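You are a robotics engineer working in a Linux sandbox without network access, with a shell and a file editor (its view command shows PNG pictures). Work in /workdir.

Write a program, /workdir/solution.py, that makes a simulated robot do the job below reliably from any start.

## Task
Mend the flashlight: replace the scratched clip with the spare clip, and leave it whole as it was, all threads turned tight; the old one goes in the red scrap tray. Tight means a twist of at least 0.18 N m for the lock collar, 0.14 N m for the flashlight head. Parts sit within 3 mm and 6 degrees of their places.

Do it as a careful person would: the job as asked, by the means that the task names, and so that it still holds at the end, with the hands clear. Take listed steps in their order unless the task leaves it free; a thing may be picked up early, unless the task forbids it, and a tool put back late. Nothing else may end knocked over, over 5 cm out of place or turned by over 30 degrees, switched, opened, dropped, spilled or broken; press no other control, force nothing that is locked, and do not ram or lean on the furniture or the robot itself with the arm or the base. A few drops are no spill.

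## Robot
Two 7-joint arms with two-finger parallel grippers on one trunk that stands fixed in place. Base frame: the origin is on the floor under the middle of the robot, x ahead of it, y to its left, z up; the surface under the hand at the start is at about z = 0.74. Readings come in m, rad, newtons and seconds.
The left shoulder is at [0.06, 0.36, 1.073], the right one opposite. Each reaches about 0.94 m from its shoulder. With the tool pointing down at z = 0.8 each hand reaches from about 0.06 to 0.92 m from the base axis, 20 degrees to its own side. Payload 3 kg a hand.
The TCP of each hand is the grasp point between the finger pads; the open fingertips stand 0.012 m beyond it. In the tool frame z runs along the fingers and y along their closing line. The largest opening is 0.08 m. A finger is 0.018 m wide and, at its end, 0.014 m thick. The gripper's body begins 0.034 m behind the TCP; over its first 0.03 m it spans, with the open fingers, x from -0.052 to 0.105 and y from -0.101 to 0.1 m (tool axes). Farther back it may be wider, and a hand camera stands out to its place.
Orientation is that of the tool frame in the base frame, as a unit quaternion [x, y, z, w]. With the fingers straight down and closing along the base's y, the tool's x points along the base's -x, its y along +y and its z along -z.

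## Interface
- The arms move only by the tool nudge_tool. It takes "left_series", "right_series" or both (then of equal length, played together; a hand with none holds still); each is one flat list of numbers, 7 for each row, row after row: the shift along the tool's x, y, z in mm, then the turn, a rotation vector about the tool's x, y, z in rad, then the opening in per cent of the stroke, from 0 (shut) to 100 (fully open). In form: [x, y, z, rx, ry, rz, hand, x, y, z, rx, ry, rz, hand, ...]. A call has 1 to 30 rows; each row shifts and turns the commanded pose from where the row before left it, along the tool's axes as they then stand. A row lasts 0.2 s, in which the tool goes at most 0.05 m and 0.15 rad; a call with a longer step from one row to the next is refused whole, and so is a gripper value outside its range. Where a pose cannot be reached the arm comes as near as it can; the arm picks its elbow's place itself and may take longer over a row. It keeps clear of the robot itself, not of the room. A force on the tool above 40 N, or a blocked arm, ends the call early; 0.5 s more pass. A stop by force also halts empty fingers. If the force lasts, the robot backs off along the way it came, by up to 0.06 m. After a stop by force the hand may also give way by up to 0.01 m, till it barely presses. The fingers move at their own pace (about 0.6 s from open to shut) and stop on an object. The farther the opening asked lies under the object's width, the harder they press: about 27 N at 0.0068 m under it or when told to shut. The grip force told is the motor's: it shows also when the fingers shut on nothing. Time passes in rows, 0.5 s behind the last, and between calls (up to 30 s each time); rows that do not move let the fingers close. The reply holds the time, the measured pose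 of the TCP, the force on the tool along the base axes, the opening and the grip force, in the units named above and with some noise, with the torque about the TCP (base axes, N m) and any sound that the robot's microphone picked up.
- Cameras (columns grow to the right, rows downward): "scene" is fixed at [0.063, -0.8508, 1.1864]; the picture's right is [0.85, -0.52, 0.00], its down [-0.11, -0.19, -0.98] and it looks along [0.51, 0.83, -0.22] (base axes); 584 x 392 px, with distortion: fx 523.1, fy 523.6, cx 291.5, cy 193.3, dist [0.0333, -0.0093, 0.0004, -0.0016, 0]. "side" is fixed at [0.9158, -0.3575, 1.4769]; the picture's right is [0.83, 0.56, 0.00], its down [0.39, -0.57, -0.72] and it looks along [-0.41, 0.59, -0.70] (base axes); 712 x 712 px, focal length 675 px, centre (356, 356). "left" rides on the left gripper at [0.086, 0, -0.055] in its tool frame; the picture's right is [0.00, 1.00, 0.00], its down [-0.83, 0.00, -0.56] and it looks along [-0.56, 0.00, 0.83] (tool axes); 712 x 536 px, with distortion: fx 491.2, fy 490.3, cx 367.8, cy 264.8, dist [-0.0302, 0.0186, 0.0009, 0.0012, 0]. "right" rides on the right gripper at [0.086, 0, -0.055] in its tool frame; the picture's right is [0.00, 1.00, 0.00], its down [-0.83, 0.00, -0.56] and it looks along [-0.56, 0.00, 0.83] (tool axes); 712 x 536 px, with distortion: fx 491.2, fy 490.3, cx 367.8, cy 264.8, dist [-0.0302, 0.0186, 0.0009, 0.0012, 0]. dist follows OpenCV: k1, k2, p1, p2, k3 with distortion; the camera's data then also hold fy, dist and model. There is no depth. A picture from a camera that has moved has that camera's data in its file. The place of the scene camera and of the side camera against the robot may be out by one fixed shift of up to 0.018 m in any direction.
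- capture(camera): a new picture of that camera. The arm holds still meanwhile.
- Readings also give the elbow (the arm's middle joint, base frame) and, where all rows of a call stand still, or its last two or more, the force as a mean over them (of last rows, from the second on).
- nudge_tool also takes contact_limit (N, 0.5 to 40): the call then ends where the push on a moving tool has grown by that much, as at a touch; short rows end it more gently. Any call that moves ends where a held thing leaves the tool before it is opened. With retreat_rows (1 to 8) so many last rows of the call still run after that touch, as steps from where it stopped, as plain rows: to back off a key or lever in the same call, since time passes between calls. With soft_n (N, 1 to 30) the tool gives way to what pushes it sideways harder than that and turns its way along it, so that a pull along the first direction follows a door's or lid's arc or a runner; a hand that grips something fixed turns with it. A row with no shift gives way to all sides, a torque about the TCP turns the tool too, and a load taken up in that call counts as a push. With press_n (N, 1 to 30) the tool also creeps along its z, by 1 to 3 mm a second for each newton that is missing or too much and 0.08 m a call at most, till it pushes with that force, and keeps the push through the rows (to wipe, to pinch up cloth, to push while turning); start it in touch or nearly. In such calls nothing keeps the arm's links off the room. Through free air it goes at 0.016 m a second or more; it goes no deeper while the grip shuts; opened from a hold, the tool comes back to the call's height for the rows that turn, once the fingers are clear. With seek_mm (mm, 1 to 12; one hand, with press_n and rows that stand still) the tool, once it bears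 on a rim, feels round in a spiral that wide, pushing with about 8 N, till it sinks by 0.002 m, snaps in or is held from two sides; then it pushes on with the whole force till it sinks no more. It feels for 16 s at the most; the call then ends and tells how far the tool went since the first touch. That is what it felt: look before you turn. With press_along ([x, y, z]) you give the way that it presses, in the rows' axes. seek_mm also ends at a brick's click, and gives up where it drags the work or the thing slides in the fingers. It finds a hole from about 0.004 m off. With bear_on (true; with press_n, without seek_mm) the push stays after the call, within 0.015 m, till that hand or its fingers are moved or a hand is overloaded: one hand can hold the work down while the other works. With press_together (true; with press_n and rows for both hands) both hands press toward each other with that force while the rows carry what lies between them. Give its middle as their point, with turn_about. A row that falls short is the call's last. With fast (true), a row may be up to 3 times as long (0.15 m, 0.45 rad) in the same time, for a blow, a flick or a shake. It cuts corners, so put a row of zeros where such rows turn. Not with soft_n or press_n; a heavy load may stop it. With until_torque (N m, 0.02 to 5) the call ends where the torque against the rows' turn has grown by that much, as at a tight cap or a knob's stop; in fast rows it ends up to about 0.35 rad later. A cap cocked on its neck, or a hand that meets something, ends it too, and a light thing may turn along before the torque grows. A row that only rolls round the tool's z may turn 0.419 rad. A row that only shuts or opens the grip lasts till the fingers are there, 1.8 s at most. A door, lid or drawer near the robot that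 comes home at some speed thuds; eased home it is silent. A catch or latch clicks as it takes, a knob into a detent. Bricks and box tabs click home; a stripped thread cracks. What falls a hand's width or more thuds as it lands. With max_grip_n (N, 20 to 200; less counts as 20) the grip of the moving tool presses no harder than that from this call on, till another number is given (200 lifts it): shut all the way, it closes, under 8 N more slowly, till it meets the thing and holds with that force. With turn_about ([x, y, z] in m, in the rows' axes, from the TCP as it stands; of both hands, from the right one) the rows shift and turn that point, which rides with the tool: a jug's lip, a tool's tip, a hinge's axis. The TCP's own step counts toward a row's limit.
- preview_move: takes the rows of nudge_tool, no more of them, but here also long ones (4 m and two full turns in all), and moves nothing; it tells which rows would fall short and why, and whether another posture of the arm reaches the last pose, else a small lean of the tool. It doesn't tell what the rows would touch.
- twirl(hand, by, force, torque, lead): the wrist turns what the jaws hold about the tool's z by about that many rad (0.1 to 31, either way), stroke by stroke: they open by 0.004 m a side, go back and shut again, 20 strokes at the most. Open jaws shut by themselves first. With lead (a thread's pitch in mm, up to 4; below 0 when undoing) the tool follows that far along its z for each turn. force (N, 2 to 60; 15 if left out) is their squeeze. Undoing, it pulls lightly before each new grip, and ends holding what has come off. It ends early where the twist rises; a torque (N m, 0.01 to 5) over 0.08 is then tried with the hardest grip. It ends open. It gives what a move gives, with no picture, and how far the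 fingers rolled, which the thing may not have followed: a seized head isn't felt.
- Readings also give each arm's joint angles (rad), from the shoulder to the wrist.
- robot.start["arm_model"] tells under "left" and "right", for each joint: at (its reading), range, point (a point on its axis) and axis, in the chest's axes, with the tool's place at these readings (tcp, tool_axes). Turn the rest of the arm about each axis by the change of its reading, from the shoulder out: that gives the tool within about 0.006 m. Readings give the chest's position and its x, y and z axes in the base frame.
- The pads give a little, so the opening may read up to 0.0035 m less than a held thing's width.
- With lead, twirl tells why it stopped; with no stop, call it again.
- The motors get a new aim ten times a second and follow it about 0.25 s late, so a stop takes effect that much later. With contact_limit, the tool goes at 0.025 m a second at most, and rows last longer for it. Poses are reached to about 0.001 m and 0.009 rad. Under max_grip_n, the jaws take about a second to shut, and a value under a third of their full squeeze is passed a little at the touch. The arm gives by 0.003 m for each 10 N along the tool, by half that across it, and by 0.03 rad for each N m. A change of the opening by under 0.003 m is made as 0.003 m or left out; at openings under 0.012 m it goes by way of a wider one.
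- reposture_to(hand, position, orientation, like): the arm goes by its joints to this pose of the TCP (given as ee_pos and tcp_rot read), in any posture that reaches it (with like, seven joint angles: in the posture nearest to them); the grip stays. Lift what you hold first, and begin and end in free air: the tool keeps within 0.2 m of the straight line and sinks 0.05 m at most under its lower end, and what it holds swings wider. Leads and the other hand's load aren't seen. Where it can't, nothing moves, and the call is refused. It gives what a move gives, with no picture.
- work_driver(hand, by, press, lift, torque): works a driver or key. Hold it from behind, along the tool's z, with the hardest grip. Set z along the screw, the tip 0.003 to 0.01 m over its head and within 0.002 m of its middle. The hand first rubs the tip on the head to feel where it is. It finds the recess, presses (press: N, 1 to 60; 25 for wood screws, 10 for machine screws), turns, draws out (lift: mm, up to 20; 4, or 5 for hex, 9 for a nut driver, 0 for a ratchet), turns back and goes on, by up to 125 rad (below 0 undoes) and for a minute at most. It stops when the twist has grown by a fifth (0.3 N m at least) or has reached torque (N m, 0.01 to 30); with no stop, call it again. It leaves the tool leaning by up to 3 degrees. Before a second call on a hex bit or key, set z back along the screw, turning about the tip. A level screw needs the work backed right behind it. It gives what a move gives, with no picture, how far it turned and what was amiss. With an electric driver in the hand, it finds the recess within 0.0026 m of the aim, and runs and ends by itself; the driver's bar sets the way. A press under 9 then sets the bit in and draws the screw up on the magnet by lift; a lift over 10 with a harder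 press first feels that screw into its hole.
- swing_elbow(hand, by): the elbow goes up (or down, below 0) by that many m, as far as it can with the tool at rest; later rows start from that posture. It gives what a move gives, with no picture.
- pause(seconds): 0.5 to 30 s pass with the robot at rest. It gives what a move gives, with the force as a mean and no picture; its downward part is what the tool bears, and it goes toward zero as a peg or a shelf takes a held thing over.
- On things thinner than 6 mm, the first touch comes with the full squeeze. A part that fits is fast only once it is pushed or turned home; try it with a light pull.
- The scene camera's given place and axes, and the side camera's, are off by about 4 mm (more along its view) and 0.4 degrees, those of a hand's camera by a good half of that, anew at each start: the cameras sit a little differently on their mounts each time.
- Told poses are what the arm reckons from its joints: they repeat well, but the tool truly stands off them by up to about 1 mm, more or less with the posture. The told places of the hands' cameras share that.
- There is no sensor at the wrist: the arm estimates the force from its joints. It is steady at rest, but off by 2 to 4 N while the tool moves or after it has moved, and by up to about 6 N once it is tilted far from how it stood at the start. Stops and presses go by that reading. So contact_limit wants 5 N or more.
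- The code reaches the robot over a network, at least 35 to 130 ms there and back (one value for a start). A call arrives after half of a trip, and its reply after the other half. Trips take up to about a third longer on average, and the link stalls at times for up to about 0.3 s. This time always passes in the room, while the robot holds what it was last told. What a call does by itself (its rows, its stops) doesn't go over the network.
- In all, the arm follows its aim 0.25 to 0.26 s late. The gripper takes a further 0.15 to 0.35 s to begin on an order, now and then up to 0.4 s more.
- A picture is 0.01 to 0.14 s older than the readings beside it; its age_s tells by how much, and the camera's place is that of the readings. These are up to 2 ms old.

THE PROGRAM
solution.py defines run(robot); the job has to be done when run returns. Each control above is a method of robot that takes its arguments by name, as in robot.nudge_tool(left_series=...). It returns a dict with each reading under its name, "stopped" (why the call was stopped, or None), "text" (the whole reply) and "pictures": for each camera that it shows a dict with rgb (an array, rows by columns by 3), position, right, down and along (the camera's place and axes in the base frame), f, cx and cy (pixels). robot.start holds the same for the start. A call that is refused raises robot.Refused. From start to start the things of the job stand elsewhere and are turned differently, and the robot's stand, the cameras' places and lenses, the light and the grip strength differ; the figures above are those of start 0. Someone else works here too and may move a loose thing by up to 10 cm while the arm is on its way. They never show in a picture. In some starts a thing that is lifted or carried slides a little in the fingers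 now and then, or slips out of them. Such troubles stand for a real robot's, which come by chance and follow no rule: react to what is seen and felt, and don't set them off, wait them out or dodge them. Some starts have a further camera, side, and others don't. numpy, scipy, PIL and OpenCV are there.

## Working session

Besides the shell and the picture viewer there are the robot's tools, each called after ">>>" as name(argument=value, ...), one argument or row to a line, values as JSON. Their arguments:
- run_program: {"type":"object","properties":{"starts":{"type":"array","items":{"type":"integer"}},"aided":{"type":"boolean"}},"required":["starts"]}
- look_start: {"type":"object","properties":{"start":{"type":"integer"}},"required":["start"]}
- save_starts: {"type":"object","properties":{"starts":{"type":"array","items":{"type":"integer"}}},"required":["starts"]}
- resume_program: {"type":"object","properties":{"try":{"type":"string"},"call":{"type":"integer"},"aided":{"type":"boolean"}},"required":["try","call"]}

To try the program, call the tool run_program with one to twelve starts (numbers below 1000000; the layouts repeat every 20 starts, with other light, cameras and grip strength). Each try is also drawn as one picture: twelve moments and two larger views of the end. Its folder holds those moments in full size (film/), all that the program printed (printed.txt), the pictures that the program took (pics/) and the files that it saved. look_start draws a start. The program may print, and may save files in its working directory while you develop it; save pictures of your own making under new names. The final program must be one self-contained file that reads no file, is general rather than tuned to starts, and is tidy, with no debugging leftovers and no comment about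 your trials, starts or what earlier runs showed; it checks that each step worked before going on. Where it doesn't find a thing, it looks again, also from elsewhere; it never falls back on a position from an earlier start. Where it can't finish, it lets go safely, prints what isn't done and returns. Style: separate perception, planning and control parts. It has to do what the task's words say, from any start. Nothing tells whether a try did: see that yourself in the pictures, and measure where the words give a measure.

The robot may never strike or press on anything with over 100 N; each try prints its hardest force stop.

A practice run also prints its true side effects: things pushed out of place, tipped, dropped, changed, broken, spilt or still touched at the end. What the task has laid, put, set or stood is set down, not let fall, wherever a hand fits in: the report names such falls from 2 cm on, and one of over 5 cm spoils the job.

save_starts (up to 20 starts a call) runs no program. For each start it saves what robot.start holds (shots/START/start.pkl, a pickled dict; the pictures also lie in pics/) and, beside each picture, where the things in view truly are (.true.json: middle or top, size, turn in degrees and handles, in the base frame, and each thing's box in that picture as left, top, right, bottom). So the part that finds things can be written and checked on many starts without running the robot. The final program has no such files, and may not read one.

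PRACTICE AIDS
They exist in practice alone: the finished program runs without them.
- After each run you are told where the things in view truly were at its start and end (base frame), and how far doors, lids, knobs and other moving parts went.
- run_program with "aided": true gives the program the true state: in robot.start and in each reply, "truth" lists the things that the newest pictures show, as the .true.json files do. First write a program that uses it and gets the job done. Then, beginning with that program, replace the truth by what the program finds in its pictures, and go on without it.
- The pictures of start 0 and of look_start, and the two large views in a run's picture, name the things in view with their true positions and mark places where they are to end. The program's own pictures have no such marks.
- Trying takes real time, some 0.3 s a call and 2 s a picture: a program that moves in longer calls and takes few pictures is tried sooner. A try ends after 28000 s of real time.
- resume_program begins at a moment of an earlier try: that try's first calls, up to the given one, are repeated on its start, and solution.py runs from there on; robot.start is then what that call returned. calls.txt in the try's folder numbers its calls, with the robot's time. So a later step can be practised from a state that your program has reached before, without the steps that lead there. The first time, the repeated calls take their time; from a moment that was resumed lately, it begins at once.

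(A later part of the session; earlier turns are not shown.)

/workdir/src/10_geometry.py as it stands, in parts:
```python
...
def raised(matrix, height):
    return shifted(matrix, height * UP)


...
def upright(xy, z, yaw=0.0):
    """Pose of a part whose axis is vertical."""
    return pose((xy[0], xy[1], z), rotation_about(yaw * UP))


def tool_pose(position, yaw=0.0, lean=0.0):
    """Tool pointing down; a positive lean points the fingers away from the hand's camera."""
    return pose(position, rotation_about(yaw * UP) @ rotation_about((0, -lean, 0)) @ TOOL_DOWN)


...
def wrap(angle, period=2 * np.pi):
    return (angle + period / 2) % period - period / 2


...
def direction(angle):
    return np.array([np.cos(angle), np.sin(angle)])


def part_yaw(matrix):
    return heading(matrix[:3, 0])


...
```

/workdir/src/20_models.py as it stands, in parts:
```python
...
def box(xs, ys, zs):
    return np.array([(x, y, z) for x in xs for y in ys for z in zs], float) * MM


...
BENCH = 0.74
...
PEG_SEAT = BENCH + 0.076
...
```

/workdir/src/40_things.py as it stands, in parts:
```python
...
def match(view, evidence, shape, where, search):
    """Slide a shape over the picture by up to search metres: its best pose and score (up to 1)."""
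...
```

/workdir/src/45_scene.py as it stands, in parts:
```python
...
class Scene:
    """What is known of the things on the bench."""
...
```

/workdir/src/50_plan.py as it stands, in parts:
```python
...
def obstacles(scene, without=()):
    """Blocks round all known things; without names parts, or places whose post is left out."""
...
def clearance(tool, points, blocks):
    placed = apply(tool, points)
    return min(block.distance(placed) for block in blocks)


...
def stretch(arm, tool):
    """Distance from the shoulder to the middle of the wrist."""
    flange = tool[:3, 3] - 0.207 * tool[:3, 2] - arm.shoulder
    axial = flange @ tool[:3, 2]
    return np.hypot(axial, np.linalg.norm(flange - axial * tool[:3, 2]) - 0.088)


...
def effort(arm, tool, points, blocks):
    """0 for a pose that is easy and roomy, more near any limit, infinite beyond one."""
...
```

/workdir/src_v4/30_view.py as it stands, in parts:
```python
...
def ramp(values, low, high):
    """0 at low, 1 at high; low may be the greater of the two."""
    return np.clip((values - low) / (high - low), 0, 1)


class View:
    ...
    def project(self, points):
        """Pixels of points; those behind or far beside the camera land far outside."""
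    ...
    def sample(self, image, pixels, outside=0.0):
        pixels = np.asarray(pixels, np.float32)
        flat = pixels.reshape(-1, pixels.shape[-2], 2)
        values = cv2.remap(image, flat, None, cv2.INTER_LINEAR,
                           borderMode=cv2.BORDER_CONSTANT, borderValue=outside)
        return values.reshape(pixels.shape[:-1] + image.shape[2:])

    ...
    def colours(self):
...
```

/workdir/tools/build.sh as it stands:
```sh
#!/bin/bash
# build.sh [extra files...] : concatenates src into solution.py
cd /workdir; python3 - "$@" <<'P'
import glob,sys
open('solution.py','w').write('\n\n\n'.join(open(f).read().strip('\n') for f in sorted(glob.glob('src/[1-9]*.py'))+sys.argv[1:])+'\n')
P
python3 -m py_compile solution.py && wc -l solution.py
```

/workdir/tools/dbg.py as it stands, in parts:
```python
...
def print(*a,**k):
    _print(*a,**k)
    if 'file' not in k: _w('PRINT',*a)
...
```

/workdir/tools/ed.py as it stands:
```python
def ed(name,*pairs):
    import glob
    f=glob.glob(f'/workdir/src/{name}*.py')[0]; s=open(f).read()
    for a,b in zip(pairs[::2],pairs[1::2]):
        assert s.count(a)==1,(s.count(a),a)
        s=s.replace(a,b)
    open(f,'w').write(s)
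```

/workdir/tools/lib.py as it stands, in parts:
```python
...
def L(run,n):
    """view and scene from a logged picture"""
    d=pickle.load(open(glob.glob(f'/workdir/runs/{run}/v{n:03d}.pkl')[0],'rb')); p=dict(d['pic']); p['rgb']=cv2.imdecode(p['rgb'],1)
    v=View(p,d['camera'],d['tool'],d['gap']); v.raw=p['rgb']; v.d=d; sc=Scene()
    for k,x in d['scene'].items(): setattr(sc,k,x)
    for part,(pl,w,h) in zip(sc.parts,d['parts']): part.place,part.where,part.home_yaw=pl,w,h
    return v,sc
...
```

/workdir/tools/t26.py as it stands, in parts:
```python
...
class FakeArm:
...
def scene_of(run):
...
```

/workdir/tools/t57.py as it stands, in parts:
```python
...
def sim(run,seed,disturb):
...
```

```bash
cd /workdir/tools; python3 - <<'E'
from ed import ed
ed('50','crowding = 6 * radius + ramp(nearest, 0.1, 0.065)','crowding = 6 * radius + 1.5 * ramp(radius, 0.16, 0.22) + ramp(nearest, 0.1, 0.065)')
E
(timeout 570 python3 t57.py 0 1 028_start{58..69} 027_start{50..57} > /tmp/a.txt &  timeout 570 python3 t57.py 1 4 028_start{58..69} 027_start{50..57} > /tmp/b.txt; wait); cat /tmp/a.txt; wc -l /tmp/b.txt; grep -v " ok " /tmp/b.txt;  grep " ok " /tmp/b.txt | grep "via\|shove\|miss"
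```

```text
start58 ok t(-95,55,-20°) l(38,133,-22°) g(-41,155,5°) spar>r grip>l 3s
start59 ok t(41,155,0°) l(-53,187,50°) g(-156,-156,5°) 8s
start60 ok t(78,78,0°) l(-66,120,-2°) g(-155,41,5°) 4s
start61 ok t(-95,95,0°) l(43,158,-2°) g(-49,184,5°) spar>r grip>l 6s
start62 ok t(-95,55,-20°) l(38,133,-22°) g(-41,155,5°) 4s
start63 ok t(-95,55,-20°) l(38,133,-22°) g(-41,155,5°) spar>r grip>l 3s
start64 ok t(-113,-113,60°) l(-153,160,-30°) g(-49,-184,15°) 7s
start65 ok t(-68,117,0°) l(39,134,-50°) g(-165,95,5°) spar>r lany>l 3s
start66 ok t(-95,95,0°) l(1,165,-10°) g(-160,0,5°) 6s
start67 ok t(-95,55,-20°) l(38,133,-22°) g(-41,155,5°) 3s
start68 ok t(-95,55,-20°) l(29,111,-10°) g(-41,155,5°) spar>r grip>l 3s
start69 ok t(-95,55,-20°) l(59,97,-42°) g(-41,155,5°) 4s
start50 ok t(-95,55,-20°) l(38,133,-22°) g(-41,155,5°) spar>r grip>l 3s
start51 ok t(78,78,0°) l(4,160,-62°) g(-95,165,25°) scra>r grip>l 7s
start52 ok t(-95,55,-20°) l(1,140,-10°) g(113,113,5°) 6s
start53 ok t(-106,28,0°) l(28,111,10°) g(-80,139,25°) spar>r lany>l 2s
start54 ok t(-68,117,0°) l(43,158,-2°) g(-155,41,-15°) 4s
start55 ok t(-95,95,0°) l(43,158,-2°) g(-49,184,5°) spar>r grip>l 3s
start56 ok t(-95,55,-20°) l(38,133,-22°) g(-41,155,5°) spar>r grip>l 3s
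start57 ok t(-106,-28,0°) l(-114,118,10°) g(-155,41,-25°) 4s
80 /tmp/b.txt
start60 STUCK top t(78,78,0°) l(-66,120,-2°) g(-155,41,5°) mv top [78.  7.] 5s
start69 STUCK lanyard ring t(-95,55,-20°) l(59,97,-42°) mv lany [118.  17.] g(55,95,5°) 4s
start51 STUCK top t(78,78,0°) l(4,160,-62°) g(-95,165,25°) scra>r grip>l mv top [106. -13.] 7s
start53 STUCK lanyard ring t(-106,28,0°) l(28,111,10°) mv lany [116.  95.] g(0,135,25°) spar>r grip>l shove lany 3s
```

```bash
cd /workdir; tools/build.sh tools/dbg.py; cat > tools/res.py <<'E'
import glob,sys,os
for d in sorted(glob.glob('/workdir/runs/'+sys.argv[1]),key=lambda d:int(d.split('start')[1])):
    print(os.path.basename(d),open(d+'/printed.txt').read().replace('\n',' | ')[:600])
E
```

```text
2032 solution.py
```

>>> run_program(
  starts=[59,70,71,72,73,74,75,76,77,78,79,84],
  aided=true,
)

```text
start 59: the program ran to its end; ended at 525 s after 310 calls; force stops 0; side effects: none; picture: runs/029_start59/film.png
truly, at the start (base frame, m): flashlight barrel middle [0.755, 0.02, 0.809], turned -90.0 degrees; spare clip middle [0.736, -0.117, 0.79], turned -123.0 degrees; grip ring middle [0.755, 0.02, 0.853], turned -90.0 degrees; lanyard ring middle [0.755, 0.015, 0.86], turned -90.0 degrees; lamp module middle [0.755, 0.02, 0.879], turned -90.0 degrees; lock collar middle [0.755, 0.02, 0.871], turned -90.0 degrees; flashlight head middle [0.755, 0.02, 0.887], turned -90.0 degrees; scratched clip middle [0.753, 0.02, 0.819], turned -90.0 degrees; red scrap tray top [0.656, 0.045, 0.744], turned -1.0 degrees; clip peg middle [0.737, -0.118, 0.781], turned -123.0 degrees; scrap tray middle [0.656, 0.045, 0.752], turned -1.0 degrees
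truly, at the end (base frame, m): flashlight barrel middle [0.755, 0.02, 0.809], turned -91.0 degrees; spare clip middle [0.753, 0.02, 0.819], turned -88.0 degrees; grip ring middle [0.755, 0.02, 0.853], turned -89.0 degrees; lanyard ring middle [0.755, 0.015, 0.86], turned -90.0 degrees; lamp module middle [0.755, 0.02, 0.879], turned 34.0 degrees; lock collar middle [0.755, 0.02, 0.871], turned 35.0 degrees; flashlight head middle [0.755, 0.02, 0.887], turned 35.0 degrees; scratched clip middle [0.672, 0.059, 0.746], turned 135.0 degrees; red scrap tray top [0.657, 0.046, 0.744], turned -1.0 degrees; scrap tray middle [0.657, 0.046, 0.752], turned -1.0 degrees; clip peg middle [0.737, -0.118, 0.781], turned -123.0 degrees
Trying again: the barrel rises with the lanyard ring.
Trying again: the fingers did not close on the lanyard ring.
The flashlight is mended.

start 70: the program ran to its end; ended at 473 s after 280 calls; force stops 0; side effects: none; picture: runs/029_start70/film.png
truly, at the start (base frame, m): flashlight barrel middle [0.755, 0.07, 0.809], turned -90.0 degrees; spare clip middle [0.81, -0.082, 0.79], turned -103.0 degrees; grip ring middle [0.755, 0.07, 0.853], turned -90.0 degrees; lanyard ring middle [0.755, 0.065, 0.86], turned -90.0 degrees; lamp module middle [0.755, 0.07, 0.879], turned -90.0 degrees; lock collar middle [0.755, 0.07, 0.871], turned -90.0 degrees; flashlight head middle [0.755, 0.07, 0.887], turned -90.0 degrees; scratched clip middle [0.753, 0.07, 0.819], turned -90.0 degrees; red scrap tray top [0.66, -0.08, 0.744], turned -90.0 degrees; scrap tray middle [0.66, -0.08, 0.752], turned -90.0 degrees
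truly, at the end (base frame, m): flashlight barrel middle [0.755, 0.07, 0.809], turned -91.0 degrees; spare clip middle [0.754, 0.07, 0.819], turned -91.0 degrees; grip ring middle [0.755, 0.069, 0.853], turned -89.0 degrees; lanyard ring middle [0.755, 0.064, 0.86], turned -90.0 degrees; lamp module middle [0.755, 0.07, 0.879], turned 30.0 degrees; lock collar middle [0.755, 0.07, 0.871], turned 30.0 degrees; flashlight head middle [0.755, 0.07, 0.887], turned 30.0 degrees; scratched clip middle [0.666, -0.08, 0.746], turned 90.0 degrees; red scrap tray top [0.661, -0.08, 0.744], turned -90.0 degrees; scrap tray middle [0.661, -0.08, 0.752], turned -90.0 degrees; clip peg middle [0.812, -0.082, 0.781], turned -103.0 degrees; leaflet middle [0.988, -0.004, 0.873], turned -84.0 degrees
The flashlight is mended.

start 71: the program ran to its end; ended at 512 s after 319 calls; force stops 0; side effects: none; picture: runs/029_start71/film.png
truly, at the start (base frame, m): flashlight barrel middle [0.705, 0.12, 0.809], turned -90.0 degrees; spare clip middle [0.787, -0.03, 0.79], turned -89.0 degrees; grip ring middle [0.705, 0.12, 0.853], turned -90.0 degrees; lanyard ring middle [0.705, 0.115, 0.86], turned -90.0 degrees; lamp module middle [0.705, 0.12, 0.879], turned -90.0 degrees; lock collar middle [0.705, 0.12, 0.871], turned -90.0 degrees; flashlight head middle [0.705, 0.12, 0.887], turned -90.0 degrees; scratched clip middle [0.703, 0.12, 0.819], turned -90.0 degrees; red scrap tray top [0.598, 0.119, 0.744], turned -151.0 degrees; clip peg middle [0.789, -0.03, 0.781], turned -89.0 degrees; plinth middle [0.83, -0.275, 0.754], turned -97.0 degrees; short ruler middle [0.807, -0.435, 0.826], turned -90.0 degrees; plinth middle [0.815, -0.345, 0.754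], turned -86.0 degrees; plinth middle [0.915, -0.275, 0.754], turned -88.0 degrees; scrap tray middle [0.598, 0.119, 0.752], turned -151.0 degrees; plinth middle [0.895, -0.345, 0.754], turned -81.0 degrees
truly, at the end (base frame, m): flashlight barrel middle [0.705, 0.12, 0.809], turned -91.0 degrees; spare clip middle [0.704, 0.12, 0.819], turned -91.0 degrees; grip ring middle [0.705, 0.12, 0.853], turned -91.0 degrees; lanyard ring middle [0.706, 0.115, 0.86], turned -91.0 degrees; lamp module middle [0.705, 0.12, 0.879], turned 48.0 degrees; lock collar middle [0.705, 0.12, 0.871], turned 48.0 degrees; flashlight head middle [0.705, 0.12, 0.887], turned 48.0 degrees; scratched clip middle [0.6, 0.112, 0.748], turned 30.0 degrees; red scrap tray top [0.598, 0.118, 0.744], turned -151.0 degrees; scrap tray middle [0.598, 0.118, 0.752], turned -151.0 degrees; clip peg middle [0.789, -0.03, 0.781], turned -89.0 degrees; leaflet middle [0.939, 0.097, 0.873], turned -91.0 degrees
The flashlight is mended.

start 72: the program ran to its end; ended at 441 s after 267 calls; force stops 0; side effects: none; picture: runs/029_start72/film.png
truly, at the start (base frame, m): flashlight barrel middle [0.655, 0.02, 0.809], turned -90.0 degrees; spare clip middle [0.72, -0.044, 0.79], turned -99.0 degrees; grip ring middle [0.655, 0.02, 0.853], turned -90.0 degrees; lanyard ring middle [0.655, 0.015, 0.86], turned -90.0 degrees; lamp module middle [0.655, 0.02, 0.879], turned -90.0 degrees; lock collar middle [0.655, 0.02, 0.871], turned -90.0 degrees; flashlight head middle [0.655, 0.02, 0.887], turned -90.0 degrees; scratched clip middle [0.653, 0.02, 0.819], turned -90.0 degrees; red scrap tray top [0.611, -0.13, 0.744], turned -8.0 degrees; scrap tray middle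 [0.611, -0.13, 0.752], turned -8.0 degrees; clip peg middle [0.722, -0.044, 0.781], turned -99.0 degrees; plinth middle [0.78, -0.375, 0.754], turned -97.0 degrees
truly, at the end (base frame, m): flashlight barrel middle [0.655, 0.02, 0.809], turned -91.0 degrees; spare clip middle [0.653, 0.02, 0.819], turned -89.0 degrees; grip ring middle [0.655, 0.02, 0.853], turned -91.0 degrees; lanyard ring middle [0.656, 0.015, 0.86], turned -90.0 degrees; lamp module middle [0.655, 0.02, 0.879], turned 31.0 degrees; lock collar middle [0.655, 0.02, 0.871], turned 34.0 degrees; flashlight head middle [0.655, 0.02, 0.887], turned 34.0 degrees; scratched clip middle [0.614, -0.122, 0.746], turned 165.0 degrees; red scrap tray top [0.611, -0.129, 0.744], turned -8.0 degrees; clip peg middle [0.722, -0.044, 0.781], turned -99.0 degrees; scrap tray middle [0.611, -0.129, 0.752], turned -8.0 degrees
The flashlight is mended.

start 73: the program ran to its end; ended at 521 s after 303 calls; force stops 0; side effects: none; picture: runs/029_start73/film.png
truly, at the start (base frame, m): flashlight barrel middle [0.755, 0.02, 0.809], turned -90.0 degrees; spare clip middle [0.861, -0.119, 0.79], turned -127.0 degrees; grip ring middle [0.755, 0.02, 0.853], turned -90.0 degrees; lanyard ring middle [0.755, 0.015, 0.86], turned -90.0 degrees; lamp module middle [0.755, 0.02, 0.879], turned -90.0 degrees; lock collar middle [0.755, 0.02, 0.871], turned -90.0 degrees; flashlight head middle [0.755, 0.02, 0.887], turned -90.0 degrees; scratched clip middle [0.753, 0.02, 0.819], turned -90.0 degrees; red scrap tray top [0.716, -0.144, 0.744], turned -99.0 degrees; scrap tray middle [0.716, -0.144, 0.752], turned -99.0 degrees
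truly, at the end (base frame, m): flashlight barrel middle [0.755, 0.02, 0.809], turned -91.0 degrees; spare clip middle [0.754, 0.02, 0.819], turned -90.0 degrees; grip ring middle [0.755, 0.02, 0.853], turned -90.0 degrees; lanyard ring middle [0.755, 0.015, 0.86], turned -91.0 degrees; lamp module middle [0.755, 0.02, 0.879], turned 46.0 degrees; lock collar middle [0.755, 0.02, 0.871], turned 44.0 degrees; flashlight head middle [0.755, 0.02, 0.887], turned 44.0 degrees; scratched clip middle [0.724, -0.147, 0.746], turned 75.0 degrees; red scrap tray top [0.717, -0.145, 0.744], turned -99.0 degrees; scrap tray middle [0.717, -0.145, 0.752], turned -99.0 degrees; clip peg middle [0.862, -0.121, 0.781], turned -127.0 degrees
The flashlight is mended.

start 74: the program ran to its end; ended at 490 s after 315 calls; force stops 0; side effects: none; picture: runs/029_start74/film.png
truly, at the start (base frame, m): flashlight barrel middle [0.755, 0.07, 0.809], turned -90.0 degrees; spare clip middle [0.707, -0.156, 0.79], turned -96.0 degrees; grip ring middle [0.755, 0.07, 0.853], turned -90.0 degrees; lanyard ring middle [0.755, 0.065, 0.86], turned -90.0 degrees; lamp module middle [0.755, 0.07, 0.879], turned -90.0 degrees; lock collar middle [0.755, 0.07, 0.871], turned -90.0 degrees; flashlight head middle [0.755, 0.07, 0.887], turned -90.0 degrees; scratched clip middle [0.753, 0.07, 0.819], turned -90.0 degrees; red scrap tray top [0.681, -0.028, 0.744], turned -126.0 degrees; clip peg middle [0.709, -0.156, 0.781], turned -96.0 degrees; scrap tray middle [0.681, -0.028, 0.752], turned -126.0 degrees; plinth middle [0.88, -0.325, 0.754], turned -97.0 degrees
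truly, at the end (base frame, m): flashlight barrel middle [0.755, 0.07, 0.809], turned -91.0 degrees; spare clip middle [0.753, 0.071, 0.819], turned -91.0 degrees; grip ring middle [0.754, 0.07, 0.853], turned -91.0 degrees; lanyard ring middle [0.755, 0.065, 0.86], turned -90.0 degrees; lamp module middle [0.755, 0.07, 0.879], turned 14.0 degrees; lock collar middle [0.755, 0.07, 0.871], turned 15.0 degrees; flashlight head middle [0.755, 0.07, 0.887], turned 15.0 degrees; scratched clip middle [0.687, -0.03, 0.748], turned 56.0 degrees; red scrap tray top [0.681, -0.028, 0.744], turned -126.0 degrees; scrap tray middle [0.681, -0.028, 0.752], turned -126.0 degrees; clip peg middle [0.709, -0.156, 0.781], turned -96.0 degrees; leaflet middle [0.989, 0.037, 0.873], turned -89.0 degrees
The flashlight is mended.

start 75: the program ran to its end; ended at 538 s after 324 calls; force stops 0; side effects: none; picture: runs/029_start75/film.png
truly, at the start (base frame, m): flashlight barrel middle [0.755, 0.07, 0.809], turned -90.0 degrees; spare clip middle [0.794, -0.058, 0.79], turned -51.0 degrees; grip ring middle [0.755, 0.07, 0.853], turned -90.0 degrees; lanyard ring middle [0.755, 0.065, 0.86], turned -90.0 degrees; lamp module middle [0.755, 0.07, 0.879], turned -90.0 degrees; lock collar middle [0.755, 0.07, 0.871], turned -90.0 degrees; flashlight head middle [0.755, 0.07, 0.887], turned -90.0 degrees; scratched clip middle [0.753, 0.07, 0.819], turned -90.0 degrees; red scrap tray top [0.686, -0.044, 0.744], turned -92.0 degrees; short ruler middle [0.857, -0.485, 0.826], turned -90.0 degrees; scrap tray middle [0.686, -0.044, 0.752], turned -92.0 degrees; plinth middle [0.88, -0.325, 0.754], turned -97.0 degrees; clip peg middle [0.795, -0.057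, 0.781], turned -51.0 degrees; plinth middle [0.865, -0.395, 0.754], turned -86.0 degrees
truly, at the end (base frame, m): flashlight barrel middle [0.755, 0.07, 0.809], turned -91.0 degrees; spare clip middle [0.753, 0.07, 0.819], turned -90.0 degrees; grip ring middle [0.755, 0.069, 0.853], turned -92.0 degrees; lanyard ring middle [0.755, 0.064, 0.86], turned -91.0 degrees; lamp module middle [0.755, 0.07, 0.879], turned 28.0 degrees; lock collar middle [0.755, 0.07, 0.871], turned 25.0 degrees; flashlight head middle [0.755, 0.07, 0.887], turned 25.0 degrees; scratched clip middle [0.692, -0.044, 0.746], turned 90.0 degrees; red scrap tray top [0.686, -0.044, 0.744], turned -92.0 degrees; scrap tray middle [0.686, -0.044, 0.752], turned -92.0 degrees; clip peg middle [0.795, -0.056, 0.781], turned -51.0 degrees
The flashlight is mended.

start 76: the program ran to its end; ended at 555 s after 363 calls; force stops 0; side effects: none; picture: runs/029_start76/film.png
truly, at the start (base frame, m): flashlight barrel middle [0.755, 0.07, 0.809], turned -90.0 degrees; spare clip middle [0.759, -0.143, 0.79], turned -75.0 degrees; grip ring middle [0.755, 0.07, 0.853], turned -90.0 degrees; lanyard ring middle [0.755, 0.065, 0.86], turned -90.0 degrees; lamp module middle [0.755, 0.07, 0.879], turned -90.0 degrees; lock collar middle [0.755, 0.07, 0.871], turned -90.0 degrees; flashlight head middle [0.755, 0.07, 0.887], turned -90.0 degrees; scratched clip middle [0.753, 0.07, 0.819], turned -90.0 degrees; red scrap tray top [0.66, -0.08, 0.744], turned -90.0 degrees; clip peg middle [0.761, -0.143, 0.781], turned -75.0 degrees; scrap tray middle [0.66, -0.08, 0.752], turned -90.0 degrees; short ruler middle [0.857, -0.485, 0.826], turned -90.0 degrees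; plinth middle [0.88, -0.325, 0.754], turned -97.0 degrees; plinth middle [0.865, -0.395, 0.754], turned -86.0 degrees
truly, at the end (base frame, m): flashlight barrel middle [0.755, 0.07, 0.809], turned -91.0 degrees; spare clip middle [0.753, 0.071, 0.819], turned -90.0 degrees; grip ring middle [0.755, 0.07, 0.853], turned -85.0 degrees; lanyard ring middle [0.755, 0.064, 0.86], turned -90.0 degrees; lamp module middle [0.755, 0.069, 0.879], turned 36.0 degrees; lock collar middle [0.755, 0.07, 0.871], turned 36.0 degrees; flashlight head middle [0.755, 0.07, 0.887], turned 36.0 degrees; scratched clip middle [0.666, -0.081, 0.746], turned 90.0 degrees; red scrap tray top [0.66, -0.08, 0.744], turned -90.0 degrees; scrap tray middle [0.66, -0.08, 0.752], turned -90.0 degrees; clip peg middle [0.761, -0.143, 0.781], turned -75.0 degrees; leaflet middle [1.004, 0.044, 0.873], turned -102.0 degrees
The flashlight is mended.

start 77: the program ran to its end; ended at 485 s after 303 calls; force stops 0; side effects: none; picture: runs/029_start77/film.png
truly, at the start (base frame, m): flashlight barrel middle [0.705, -0.03, 0.809], turned -90.0 degrees; spare clip middle [0.77, -0.19, 0.79], turned -108.0 degrees; grip ring middle [0.705, -0.03, 0.853], turned -90.0 degrees; lanyard ring middle [0.705, -0.035, 0.86], turned -90.0 degrees; lamp module middle [0.705, -0.03, 0.879], turned -90.0 degrees; lock collar middle [0.705, -0.03, 0.871], turned -90.0 degrees; flashlight head middle [0.705, -0.03, 0.887], turned -90.0 degrees; scratched clip middle [0.703, -0.03, 0.819], turned -90.0 degrees; red scrap tray top [0.791, 0.016, 0.744], turned 105.0 degrees; clip peg middle [0.772, -0.19, 0.781], turned -108.0 degrees; short ruler middle [0.807, -0.585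, 0.826], turned -90.0 degrees; plinth middle [0.83, -0.425, 0.754], turned -97.0 degrees; plinth middle [0.815, -0.495, 0.754], turned -86.0 degrees; plinth middle [0.915, -0.425, 0.754], turned -88.0 degrees; plinth middle [0.895, -0.495, 0.754], turned -81.0 degrees
truly, at the end (base frame, m): flashlight barrel middle [0.705, -0.03, 0.809], turned -90.0 degrees; spare clip middle [0.704, -0.03, 0.819], turned -90.0 degrees; grip ring middle [0.705, -0.03, 0.853], turned -87.0 degrees; lanyard ring middle [0.705, -0.035, 0.86], turned -89.0 degrees; lamp module middle [0.704, -0.03, 0.879], turned -116.0 degrees; lock collar middle [0.705, -0.03, 0.871], turned -110.0 degrees; flashlight head middle [0.705, -0.03, 0.887], turned -110.0 degrees; scratched clip middle [0.801, 0.017, 0.746], turned 106.0 degrees; red scrap tray top [0.794, 0.017, 0.744], turned 106.0 degrees; clip peg middle [0.772, -0.19, 0.781], turned -108.0 degrees; scrap tray middle [0.794, 0.017, 0.752], turned 106.0 degrees
The flashlight is mended.

start 78: the program ran to its end; ended at 510 s after 296 calls; force stops 0; side effects: none; picture: runs/029_start78/film.png
truly, at the start (base frame, m): flashlight barrel middle [0.755, 0.07, 0.809], turned -90.0 degrees; spare clip middle [0.833, -0.058, 0.79], turned -127.0 degrees; grip ring middle [0.755, 0.07, 0.853], turned -90.0 degrees; lanyard ring middle [0.755, 0.065, 0.86], turned -90.0 degrees; lamp module middle [0.755, 0.07, 0.879], turned -90.0 degrees; lock collar middle [0.755, 0.07, 0.871], turned -90.0 degrees; flashlight head middle [0.755, 0.07, 0.887], turned -90.0 degrees; scratched clip middle [0.753, 0.07, 0.819], turned -90.0 degrees; red scrap tray top [0.66, -0.08, 0.744], turned -90.0 degrees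; scrap tray middle [0.66, -0.08, 0.752], turned -90.0 degrees; clip peg middle [0.835, -0.059, 0.781], turned -127.0 degrees; plinth middle [0.88, -0.325, 0.754], turned -97.0 degrees; short ruler middle [0.857, -0.485, 0.826], turned -90.0 degrees; plinth middle [0.865, -0.395, 0.754], turned -86.0 degrees
truly, at the end (base frame, m): flashlight barrel middle [0.755, 0.07, 0.809], turned -91.0 degrees; spare clip middle [0.754, 0.07, 0.819], turned -88.0 degrees; grip ring middle [0.755, 0.07, 0.853], turned -93.0 degrees; lanyard ring middle [0.756, 0.065, 0.86], turned -90.0 degrees; lamp module middle [0.755, 0.07, 0.879], turned 42.0 degrees; lock collar middle [0.755, 0.07, 0.871], turned 37.0 degrees; flashlight head middle [0.755, 0.07, 0.887], turned 37.0 degrees; scratched clip middle [0.669, -0.08, 0.746], turned 90.0 degrees; red scrap tray top [0.661, -0.08, 0.744], turned -90.0 degrees; scrap tray middle [0.661, -0.08, 0.752], turned -90.0 degrees; clip peg middle [0.835, -0.059, 0.781], turned -127.0 degrees
The flashlight is mended.

start 79: the program ran to its end; ended at 451 s after 254 calls; force stops 0; side effects: none; picture: runs/029_start79/film.png
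truly, at the start (base frame, m): flashlight barrel middle [0.755, 0.02, 0.809], turned -90.0 degrees; spare clip middle [0.736, -0.117, 0.79], turned -123.0 degrees; grip ring middle [0.755, 0.02, 0.853], turned -90.0 degrees; lanyard ring middle [0.755, 0.015, 0.86], turned -90.0 degrees; lamp module middle [0.755, 0.02, 0.879], turned -90.0 degrees; lock collar middle [0.755, 0.02, 0.871], turned -90.0 degrees; flashlight head middle [0.755, 0.02, 0.887], turned -90.0 degrees; scratched clip middle [0.753, 0.02, 0.819], turned -90.0 degrees; red scrap tray top [0.656, 0.045, 0.744], turned -1.0 degrees; clip peg middle [0.737, -0.118, 0.781], turned -123.0 degrees; scrap tray middle [0.656, 0.045, 0.752], turned -1.0 degrees
truly, at the end (base frame, m): flashlight barrel middle [0.755, 0.02, 0.809], turned -91.0 degrees; spare clip middle [0.753, 0.02, 0.819], turned -90.0 degrees; grip ring middle [0.754, 0.02, 0.853], turned -89.0 degrees; lanyard ring middle [0.754, 0.015, 0.86], turned -91.0 degrees; lamp module middle [0.755, 0.019, 0.879], turned 39.0 degrees; lock collar middle [0.755, 0.02, 0.871], turned 39.0 degrees; flashlight head middle [0.755, 0.02, 0.887], turned 39.0 degrees; scratched clip middle [0.675, 0.064, 0.746], turned 120.0 degrees; red scrap tray top [0.657, 0.045, 0.744], turned -2.0 degrees; scrap tray middle [0.657, 0.045, 0.752], turned -2.0 degrees; clip peg middle [0.737, -0.118, 0.781], turned -123.0 degrees
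The flashlight is mended.

start 84: the program ran to its end; ended at 471 s after 269 calls; force stops 0; side effects: none; picture: runs/029_start84/film.png
truly, at the start (base frame, m): flashlight barrel middle [0.755, -0.03, 0.809], turned -90.0 degrees; spare clip middle [0.819, -0.199, 0.79], turned -83.0 degrees; grip ring middle [0.755, -0.03, 0.853], turned -90.0 degrees; lanyard ring middle [0.755, -0.035, 0.86], turned -90.0 degrees; lamp module middle [0.755, -0.03, 0.879], turned -90.0 degrees; lock collar middle [0.755, -0.03, 0.871], turned -90.0 degrees; flashlight head middle [0.755, -0.03, 0.887], turned -90.0 degrees; scratched clip middle [0.753, -0.03, 0.819], turned -90.0 degrees; red scrap tray top [0.655, -0.017, 0.744], turned -20.0 degrees
truly, at the end (base frame, m): flashlight barrel middle [0.755, -0.03, 0.809], turned -91.0 degrees; spare clip middle [0.754, -0.03, 0.819], turned -91.0 degrees; grip ring middle [0.755, -0.03, 0.853], turned -89.0 degrees; lanyard ring middle [0.755, -0.034, 0.86], turned -89.0 degrees; lamp module middle [0.755, -0.03, 0.879], turned -22.0 degrees; lock collar middle [0.755, -0.03, 0.871], turned -22.0 degrees; flashlight head middle [0.755, -0.03, 0.887], turned -22.0 degrees; scratched clip middle [0.662, -0.037, 0.746], turned 45.0 degrees; red scrap tray top [0.656, -0.018, 0.744], turned -20.0 degrees; scrap tray middle [0.656, -0.018, 0.752], turned -20.0 degrees; clip peg middle [0.82, -0.199, 0.781], turned -83.0 degrees; leaflet middle [1.008, -0.039, 0.873], turned -85.0 degrees
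The flashlight is mended.
```

```bash
cd /workdir; n=$(grep -n "PRINT" runs/029_start59/log.txt | head -1 | cut -d: -f1); sed -n "$((n-16)),$((n+44))p" runs/029_start59/log.txt | grep -v "find_\|measure_axis" | cut -c1-170
```

```text
      plan_pick ('lanyard ring', 'left', '[0.0 0.0 12.7] y-90.0 l0.0', 'world', '[755.1 19.3 869.7] y-89.8 l0.0')
#57 t112 l travel<look_down_on<inspect<take [754.7 20.4 926.0] y-89.6 l0.3 gap52.9 G0 Fz 0.6 Tz -0.04  
      look v012 #58 look_down_on<inspect<take 
      measure_seated ('lanyard ring', '[755.5 19.3 857.0] y0.5 t0.0')
#59 t114 l travel<close_on<take [755.6 19.1 914.7] y-89.6 l0.3 gap47.0 G0 Fz 1.4 Tz 0.1  
#60 t116 l lower<close_on<take [755.2 18.9 872.5] y-89.6 l0.3 gap47.0 G0 Fz 0.5 Tz 0.12  
#61 t117 l close_on<take [756.0 19.2 870.1] y-89.7 l0.4 gap47.0 G0 Fz 0.1 Tz 0.22  
#62 t123 l set_fingers<close_on<take [756.0 19.2 870.3] y-89.7 l0.3 gap34.0 G26 Fz 2.1 Tz 0.15  
      look v013 #63 comes_off<take 
#64 t125 l lift<comes_off<take [755.7 19.5 877.5] y-89.6 l0.4 gap34.0 G26 Fz -2.6 Tz 0.05  
      look v014 #65 comes_off<take 
#66 t126 l lift<comes_off<take [755.2 19.5 870.2] y-89.6 l0.4 gap34.0 G26 Fz 0.6 Tz 0.21  
      comes_off ('lanyard ring', False)
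PRINT Trying again: the barrel rises with the lanyard ring.
#67 t128 l set_fingers<back_off [755.2 19.5 870.1] y-89.6 l0.4 gap56.2 G0 Fz 0.0 Tz 0.21  
#68 t130 l retreat<back_off [755.8 18.9 929.8] y-89.6 l0.4 gap56.2 G0 Fz 0.5 Tz 0.07  
#69 t134 l travel<look_down_on<overviews<survey<take [646.1 0.2 1114.6] y0.4 l11.4 gap56.2 G0 Fz 0.4 Tz -0.04  
      look v015 #70 look_down_on<overviews<survey<take 
      measure_leg (True, '[737.1 -119.9 816.0] y-32.8 t0.0')
      plan_pick ('lanyard ring', 'left', '[0.0 0.0 13.2] y-90.0 l0.0', 'world', '[755.5 19.3 870.2] y-89.5 l0.0')
#71 t138 l travel<look_down_on<inspect<take [755.0 19.4 926.0] y-89.5 l0.1 gap56.2 G0 Fz 0.2 Tz 0.13  
      look v016 #72 look_down_on<inspect<take 
      measure_seated ('lanyard ring', '[754.4 20.0 857.0] y-1.2 t0.0')
#73 t140 l travel<close_on<take [754.4 20.2 914.5] y-91.3 l0.3 gap47.2 G0 Fz 0.8 Tz 0.06  
#74 t143 l lower<close_on<take [754.4 19.6 873.5] y-91.3 l0.4 gap47.2 G0 Fz 0.1 Tz 0.22  
#75 t144 l close_on<take [754.6 20.7 870.7] y-91.3 l0.3 gap47.2 G0 Fz 0.3 Tz 0.12  
#76 t146 l set_fingers<close_on<take [754.5 20.7 870.7] y-91.3 l0.3 gap32.6 G26 Fz 0.3 Tz 0.13  
      look v017 #77 comes_off<take 
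#78 t148 l lift<comes_off<take [754.6 20.7 878.4] y-91.3 l0.3 gap32.6 G26 Fz -0.6 Tz -0.05  
      look v018 #79 comes_off<take 
      comes_off ('lanyard ring', True)
#80 t149 l lift<take [754.3 20.6 897.8] y-91.3 l0.3 gap32.6 G26 Fz 0.3 Tz -0.08  
      choose_place ('bench', '[703.6 207.9 740.0] y30.1 t0.1', 'tool', '[703.2 208.6 753.7] y-60.0 l0.2')
#81 t154 l travel<hover_over<put_on_bench<put [703.5 208.5 813.5] y-60.2 l0.3 gap32.6 G26 Fz 0.3 Tz 0.21  
      look v019 #82 check_load<hover_over<put_on_bench<put lanyard ring [0.706, 0.204, 0.803] y-59.0 t0
      fit_grasp lanyard ring sup 0.98 change mm [-0.3  0.1 -0.3] deg [-0.   0.6 -0.6] -> [704.1 207.6 800.1] y30.4 t0.7
#83 t156 l travel<put_on_bench<put [702.6 209.2 793.5] y-60.2 l0.3 gap32.6 G26 Fz 0.0 Tz 0.11  
#84 t159 l lower<set_down<put_on_bench<put [704.0 209.0 753.4] y-60.2 l0.3 gap32.6 G26 Fz 0.4 Tz 0.12 STOP the force on the tool changed by as much as was asked; the c 
#85 t160 l set_fingers<let_go<put_on_bench<put [703.0 209.1 753.5] y-60.2 l0.3 gap46.4 G0 Fz -0.4 Tz 0.13  
#86 t162 l lift<let_go<put_on_bench<put [702.8 208.8 798.8] y-60.2 l0.3 gap46.4 G0 Fz 0.6 Tz 0.08  
#87 t165 l travel<look_down_on<overviews<survey<take [644.5 2.6 1114.2] y-0.4 l11.3 gap46.4 G0 Fz -0.2 Tz 0.07  
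      look v020 #88 look_down_on<overviews<survey<take 
      measure_leg (True, '[737.1 -120.1 816.0] y-32.6 t0.0')
      plan_pick ('grip ring', 'left', '[0.0 0.0 12.3] y15.0 l0.0', 'world', '[755.3 20.0 861.3] y15.7 l0.0')
#89 t170 l travel<look_down_on<inspect<take [754.9 20.1 925.7] y15.7 l0.1 gap46.4 G0 Fz 1.4 Tz 0.15  
      look v021 #90 look_down_on<inspect<take 
      measure_seated ('grip ring', '[755.1 19.3 849.0] y1.1 t0.0')
#91 t172 l travel<close_on<take [755.3 19.6 906.6] y16.0 l0.3 gap55.4 G0 Fz 1.0 Tz 0.2  
#92 t174 l lower<close_on<take [755.7 19.7 864.4] y16.0 l0.3 gap55.4 G0 Fz 0.9 Tz 0.31  
```

```bash
cd /workdir; n=$(grep -n "PRINT" runs/029_start59/log.txt | sed -n 2p | cut -d: -f1); sed -n "$((n-12)),$((n+18))p" runs/029_start59/log.txt | grep -v "find_tray\|measure_axis" | cut -c1-170; for d in runs/02[6789]_*; do grep -B8 "comes_off ('lanyard" $d/log.txt | grep "set_fingers<close_on\|comes_off ('lan" | sed 's/.*\[.* \([0-9.]*\)\] .*gap\([0-9.]*\).*/\1:\2/; s/.*ring., //' | tr '\n' ' '; done; echo; cat runs/02[6789]_*/printed.txt | grep -v injected | sort | uniq -c | sort -rn | head -20 | cut -c1-160
```

```text
      look v041 #169 look_down_on<overviews<survey<take 
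      find_part ('top', '[795.8 172.8 740.0] y-0.1 t0.0')
      find_part ('lanyard ring', '[702.9 206.3 740.0] y30.8 t0.0')
      plan_pick ('lanyard ring', 'left', '[0.0 0.0 13.2] y-62.0 l0.0', 'world', '[702.9 206.3 753.2] y-31.2 l0.0')
#170 t321 l travel<look_down_on<inspect<take [702.3 205.3 800.3] y-31.3 l0.1 gap54.9 G0 Fz 0.9 Tz 0.04  
      look v042 #171 look_down_on<inspect<take 
      find_part ('lanyard ring', '[703.0 207.9 740.0] y30.6 t0.0')
#172 t323 l travel<close_on<take [702.8 207.5 797.9] y-31.3 l0.1 gap47.0 G0 Fz 0.6 Tz 0.07  
#173 t325 l lower<close_on<take [703.4 207.4 756.2] y-31.3 l0.1 gap47.0 G0 Fz 0.5 Tz 0.18  
#174 t326 l close_on<take [702.5 208.7 753.3] y-31.3 l0.1 gap47.0 G0 Fz 0.3 Tz 0.26  
#175 t328 l set_fingers<close_on<take [702.4 208.7 753.3] y-31.3 l0.1 gap0.0 G19 Fz 0.3 Tz 0.25  
PRINT Trying again: the fingers did not close on the lanyard ring.
#176 t330 l set_fingers<back_off [702.4 208.7 753.3] y-31.3 l0.1 gap56.5 G0 Fz 0.2 Tz 0.25  
#177 t332 l retreat<back_off [702.4 208.8 813.1] y-31.3 l0.1 gap56.5 G0 Fz 0.2 Tz -0.04  
#178 t335 l travel<look_down_on<overviews<survey<take [645.7 0.5 1114.3] y-0.4 l11.6 gap56.5 G0 Fz 1.0 Tz 0.08  
      look v043 #179 look_down_on<overviews<survey<take 
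      find_part ('top', '[795.9 172.8 740.0] y-0.1 t0.0')
      find_part ('lanyard ring', '[652.6 216.8 740.0] y36.0 t0.0')
      plan_pick ('lanyard ring', 'left', '[0.0 0.0 13.2] y-90.0 l0.0', 'world', '[652.6 216.8 753.2] y-54.0 l0.0')
#180 t342 l travel<look_down_on<inspect<take [652.2 216.6 800.9] y-31.0 l0.3 gap56.5 G0 Fz 0.9 Tz 0.03  
      look v044 #181 look_down_on<inspect<take 
      find_part ('lanyard ring', '[652.8 218.4 740.0] y35.3 t0.0')
#182 t344 l travel<close_on<take [653.1 218.6 798.3] y-54.6 l0.3 gap47.5 G0 Fz 0.7 Tz 0.02  
#183 t347 l lower<close_on<take [653.4 218.7 756.2] y-54.6 l0.3 gap47.5 G0 Fz 0.2 Tz 0.14  
#184 t348 l close_on<take [652.3 218.0 753.2] y-54.6 l0.1 gap47.5 G0 Fz 0.8 Tz 0.06  
#185 t350 l set_fingers<close_on<take [652.3 218.1 753.2] y-54.6 l0.1 gap32.6 G26 Fz 0.8 Tz 0.06  
#186 t351 l lift<take [652.3 218.3 765.3] y-54.6 l0.1 gap32.6 G26 Fz 0.8 Tz 0.0  
      choose_place ('flashlight', '[754.9 19.6 857.0] y1.7 t0.0', 'tool', '[754.9 19.6 870.2] y-88.2 l0.1')
#187 t355 l travel<put_on_flashlight<put [729.2 19.2 950.0] y-88.2 l0.0 gap32.6 G26 Fz 0.6 Tz -0.1  
869.3:32.5 True) 870.3:33.1 True) 870.1:33.4 True) 870.7:33.2 True) 870.1:32.6 True) 869.7:32.3 True) 869.9:33.4 True) 869.8:32.5 True) 870.3:33.3 True) 870.3:33.1 True) 869.9:33.2 True) 869.5:32.6 True) 870.5:32.6 True) 869.8:32.6 True) 870.0:33.0 True) 869.6:32.5 True) 870.2:33.2 True) 870.1:33.3 True) 870.2:33.1 True) 869.9:32.5 True) 869.7:32.3 True) 869.6:33.0 True) 869.7:33.0 True) 870.0:33.4 True) 869.5:32.4 True) 869.4:35.1 869.3:47.1 869.9:32.7 True) 869.8:32.5 True) 869.9:33.0 True) 869.4:40.1 869.4:47.2 870.6:32.6 True) 869.9:33.2 True) 869.9:33.3 True) 869.0:35.5 869.1:46.6 870.6:32.5 True) 870.0:33.2 True) 870.3:33.1 True) 869.8:32.3 True) 870.1:32.5 True) 869.9:32.3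 True) 870.1:33.2 True) 869.9:32.3 True) 869.3:33.6 True) 870.3:34.0 False) 870.7:32.6 True) 870.4:33.3 True) 870.0:33.1 True) 870.1:32.4 True) 869.9:32.2 True) 870.0:33.3 True) 869.7:33.1 True) 869.7:33.3 True) 870.1:32.5 True) 870.0:33.0 True) 870.3:32.5 True) 869.4:40.0 869.4:47.1 870.6:32.5 True) 
     39 The flashlight is mended.
     19 Trying again: the top is not seen where it should be.
      8 Trying again: the neck of the barrel is not seen.
      8 Trying again: no hand can get at the spare clip.
      7 Trying again: the hand finds no way to put the grip ring on the flashlight.
      7 Trying again: no hand can get at the scratched clip.
      5 Trying again: no hand can take the spare clip.
      4 Trying again: the fingers did not close on the top.
      3 Trying again: the spare clip slipped out.
      2 Trying again: the top met something above the neck.
      2 Trying again: the top is nowhere to be seen.
      2 Trying again: the spare clip met something above the neck.
      2 Trying again: the scratched clip slipped out.
      2 Trying again: the left arm was stopped: stopped in row 4 (left hand): the held thing left the tool; the commanded pose is now the measured one.
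      2 Trying again: no hand can get at the top.
      2 Stopped: the top is not seen where it should be. Not done: put back the top; screw the top tight; see that the scratched clip is still in the tray; see 
      1 Trying again: the scratched clip keeps changing its place.
      1 Trying again: the left arm was stopped: stopped in row 5 (left hand): the held thing left the tool; the commanded pose is now the measured one.
      1 Trying again: the fingers did not close on the lanyard ring.
      1 Trying again: the barrel rises with the lanyard ring.
```

```bash
cd /workdir/tools; cat > t58.py <<'E'
from t28 import *
import os
for s in list(range(58,70))+list(range(70,78)):
    run=os.path.basename(sorted(glob.glob(f'/workdir/runs/02[89]_start{s}'))[0])
    v,sc=scene_of(run)
    def ext(d):
        for r in np.arange(.1,.6,.005):
            p=np.r_[sc.axis+np.array(d[0])*r+d[1],BENCH]; px=v.project(p[None])
            if not (3<px[0,0]<708 and 3<px[0,1]<532): return '>%.0f'%(r*1000)
            if v.sample(v.colours['wood'],px)[0]<.3 and v.sample(v.open_view,px)[0]>.5: return '%.0f'%(r*1000)
    rel=lambda m:((m[:2,3]-sc.axis)*1000).round().astype(int)
    print(s%20,sc.axis.round(3),'front',ext(((-1,0),(0,.13))),'left',ext(((0,1),(-.06,0))),'tray',rel(sc.tray),round(np.degrees(wrap(part_yaw(sc.tray),np.pi))),'peg',rel(sc.peg),round(np.degrees(part_yaw(sc.peg))),'card',rel(sc.card),round(np.degrees(part_yaw(sc.card))))
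E
python3 t58.py
```

```text
18 [0.754 0.069] front 215 left 255 tray [ -96 -150] 90 peg [  79 -129] -38 card [200 -54] -15
19 [0.755 0.019] front 210 left 250 tray [-98  23] -1 peg [ -18 -139] -33 card [197  38] 11
0 [0.705 0.169] front 215 left 250 tray [ -96 -150] 90 peg [  27 -129] -22 card [115  -2] -1
1 [0.755 0.07 ] front 215 left 255 tray [ -72 -101] -11 peg [  21 -211] -17 card [145 -18] -7
2 [0.755 0.17 ] front 215 left 250 tray [ -95 -150] 90 peg [ 49 -94] -14 card [171 -59] -19
3 [0.755 0.07 ] front 215 left 255 tray [ -95 -149] 90 peg [  19 -234] 0 card [138  -7] -3
4 [ 0.755 -0.03 ] front 215 left 255 tray [-101   13] -20 peg [  65 -168] 0 card [159  14] 5
5 [0.754 0.019] front 210 left 250 tray [-78 -93] 78 peg [  51 -104] 17 card [225  12] 3
6 [0.605 0.02 ] front 210 left 255 tray [ 86 -24] -80 peg [ -55 -131] 1 card [167   3] 1
7 [0.755 0.12 ] front 215 left 250 tray [ -95 -150] -90 peg [  44 -168] 1 card [206   4] 1
8 [0.755 0.02 ] front 215 left 250 tray [ -95 -151] 90 peg [  43 -199] -30 card [177  68] 21
9 [0.755 0.17 ] front 210 left 250 tray [ -95 -150] 90 peg [  82 -114] -38 card [155  14] 5
10 [0.755 0.07 ] front 215 left 250 tray [ -96 -150] 90 peg [  56 -152] -13 card [129  16] 7
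11 [0.705 0.12 ] front 215 left 255 tray [-106   -2] 29 peg [  84 -150] 1 card [143   3] 1
12 [0.655 0.019] front 210 left 250 tray [ -44 -151] -8 peg [ 67 -65] -9 card [200  69] 19
13 [0.755 0.02 ] front 210 left 250 tray [ -39 -165] 81 peg [ 107 -141] -38 card [214   4] 1
14 [0.755 0.07 ] front 210 left 250 tray [-75 -98] 53 peg [ -47 -226] -19 card [141   2] 1
15 [0.755 0.07 ] front 215 left 250 tray [ -70 -114] 88 peg [  39 -127] 22 card [193 -38] -11
16 [0.755 0.07 ] front 215 left 255 tray [ -96 -150] 90 peg [   5 -212] -1 card [153 -35] -13
17 [ 0.705 -0.03 ] front 210 left 255 tray [86 45] -74 peg [  67 -161] -18 card [194  24] 7
```

```bash
cd /workdir/tools; cat > t59.py <<'E'
# planning-level Monte Carlo on random layouts
import t57
from t57 import *
def make(seed):
    rng=np.random.default_rng(seed)
    while True:
        sc=Scene(); ax=np.array([rng.choice([.605,.655,.705,.755],p=[.1,.1,.2,.6]),rng.choice([-.03,.02,.07,.12,.17])])
        sc.fixture=upright(ax,BENCH,FY); sc.axis=ax
        sc.card=upright(ax+(rng.uniform(.115,.225),0),BENCH,np.radians(rng.uniform(-20,20)))
        sc.peg=upright(ax+(rng.uniform(-.06,.11),rng.uniform(-.24,-.06)),BENCH,np.radians(rng.uniform(-40,40)))
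        tr=upright(ax+rng.uniform(.09,.18)*direction(rng.uniform(0,6.28)),BENCH,rng.uniform(0,3.14))
        for p in sc.parts: p.place='lost'
        peg=sc.peg; sc.peg=None
        if clearance(peg,box((-30,0,30),(-30,0,30),(5,80)),obstacles(sc))<.01: continue
        sc.peg=peg
        if clearance(tr,box(range(-55,56,11),range(-45,46,9),(2,25)),obstacles(sc))<.004 or tr[0,3]>.8 or tr[0,3]<ax[0]-.15: continue
        sc.tray=tr; sc.spare.place='peg'; sc.spare.where=raised(peg,PEG_SEAT-BENCH)
        if np.hypot(*(peg[:2,3]-(.06,-.36)))>.86: continue
        return sc
FY=part_yaw(L('028_start58',10)[1].fixture)
def geo(view,xy,radius,hidden_by=(),least_seen=.95):
    d=np.array(xy)-cur[0].axis
    return d[0]>-.21+radius and d[1]<.25-radius and clearance(np.eye(4),np.array([[*xy,BENCH+.002]]),obstacles(cur[0],()))>radius*1.15
cur=[None]
t57.real_bare=geo
for seed in range(int(sys.argv[1]),int(sys.argv[2])):
    def so(run): cur[0]=make(seed); return None,cur[0]
    t57.scene_of=so
    r=sim('x',seed,0); sc=cur[0]; rel=lambda m:(tuple(((m[:2,3]-sc.axis)*1000).round().astype(int).tolist()),round(np.degrees(part_yaw(m))))
    print(seed,r[0],sc.axis,'tray',rel(sc.tray),'peg',rel(sc.peg),'card',rel(sc.card),' '.join(r[1]),flush=True)
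E
(timeout 560 python3 t59.py 0 110 > /tmp/a.txt &  timeout 560 python3 t59.py 1000 1110 > /tmp/b.txt; wait); cat /tmp/a.txt /tmp/b.txt > /tmp/c.txt; wc -l /tmp/c.txt; grep -v " ok " /tmp/c.txt;  grep " ok " /tmp/c.txt | grep -c "via\|shove\|miss"
```

```text
220 /tmp/c.txt
1034 LOOP spare clip [0.755 0.17 ] tray ((-104, -8), 122) peg ((83, -215), -33) card ((124, 0), 17) t(35,130,20°) l(-45,184,-62°) g(-134,134,-55°) spar>r miss via spar s(-65,-151,-80°) shove spar shove spar shove spar shove spar shove spar shove spar shove spar
1105 STUCK spare clip [0.755 0.02 ] tray ((30, 147), 80) peg ((103, -62), -38) card ((177, 0), 6) t(-110,0,0°) l(-109,-110,-50°) g(-165,95,-35°)
0
```

```bash
cd /workdir/tools; python3 - <<'E'
from ed import ed
ed('50','''def effort(arm, tool, points, blocks):
    """0 for a pose that is easy and roomy, more near any limit, infinite beyond one."""
''','''def effort(arm, tool, points, blocks, in_hand=False):
    """0 for a pose that is easy and roomy, more near any limit, infinite beyond one.

    Plans keep a reserve, which may be used up once the part is in the hand.
    """
''','''    if reach > 0.711 or spare_roll < 0.12:
''','''    if reach > 0.711 + 0.004 * in_hand or spare_roll < 0.12 - 0.03 * in_hand:
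''','cost = dislike + effort(arm, where @ grasp, points, blocks)','cost = dislike + effort(arm, where @ grasp, points, blocks, part.place == "hand")')
E
python3 t59.py 1034 1035;  python3 t59.py 1105 1106; cat > t60.py <<'E'
from t28 import *
import re,os
# how far did real arms stretch, and how well did they then reach their aims
out=[]
for d in glob.glob('/workdir/runs/02[5-9]_*'):
    for l in open(d+'/log.txt'):
        m=re.match(r'#\d+ t\d+ (.) (\S+) \[(.*?)\] y(\S+) l(\S+) gap',l)
        if m and float(m[5])<1:
            a=FakeArm('left' if m[1]=='l' else 'right'); out.append((stretch(a,tool_pose(np.array(m[3].split(),float)/1000)),os.path.basename(d),m[2]))
out.sort(reverse=True); seen=set()
for s,r,w in out:
    if r not in seen and len(seen)<8: seen.add(r); print(round(s,4),r,w)
E
python3 t60.py
```

```text
1034 ok [0.755 0.17 ] tray ((-104, -8), 122) peg ((83, -215), -33) card ((124, 0), 17) t(35,130,20°) l(-45,184,-62°) g(-134,134,-55°) spar>r grip>l
1105 STUCK spare clip [0.755 0.02 ] tray ((30, 147), 80) peg ((103, -62), -38) card ((177, 0), 6) t(-110,0,0°) l(-109,-110,-50°) g(-165,95,-35°)
0.7152 028_start59 retreat<back_off
0.6933 027_start48 travel<look_down_on<look_closely<search
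0.6927 028_start68 travel<look_down_on<look_round<is_closed<close_up
0.6926 029_start79 travel<look_down_on<look_round<is_closed<close_up
0.6923 028_start64 lower<close_on<take
0.692 026_start33 travel<look_down_on<look_round<is_closed<close_up
0.6917 029_start59 travel<look_down_on<inspect<grip_top<screw_on<clos
0.6915 029_start84 lower<close_on<take
```

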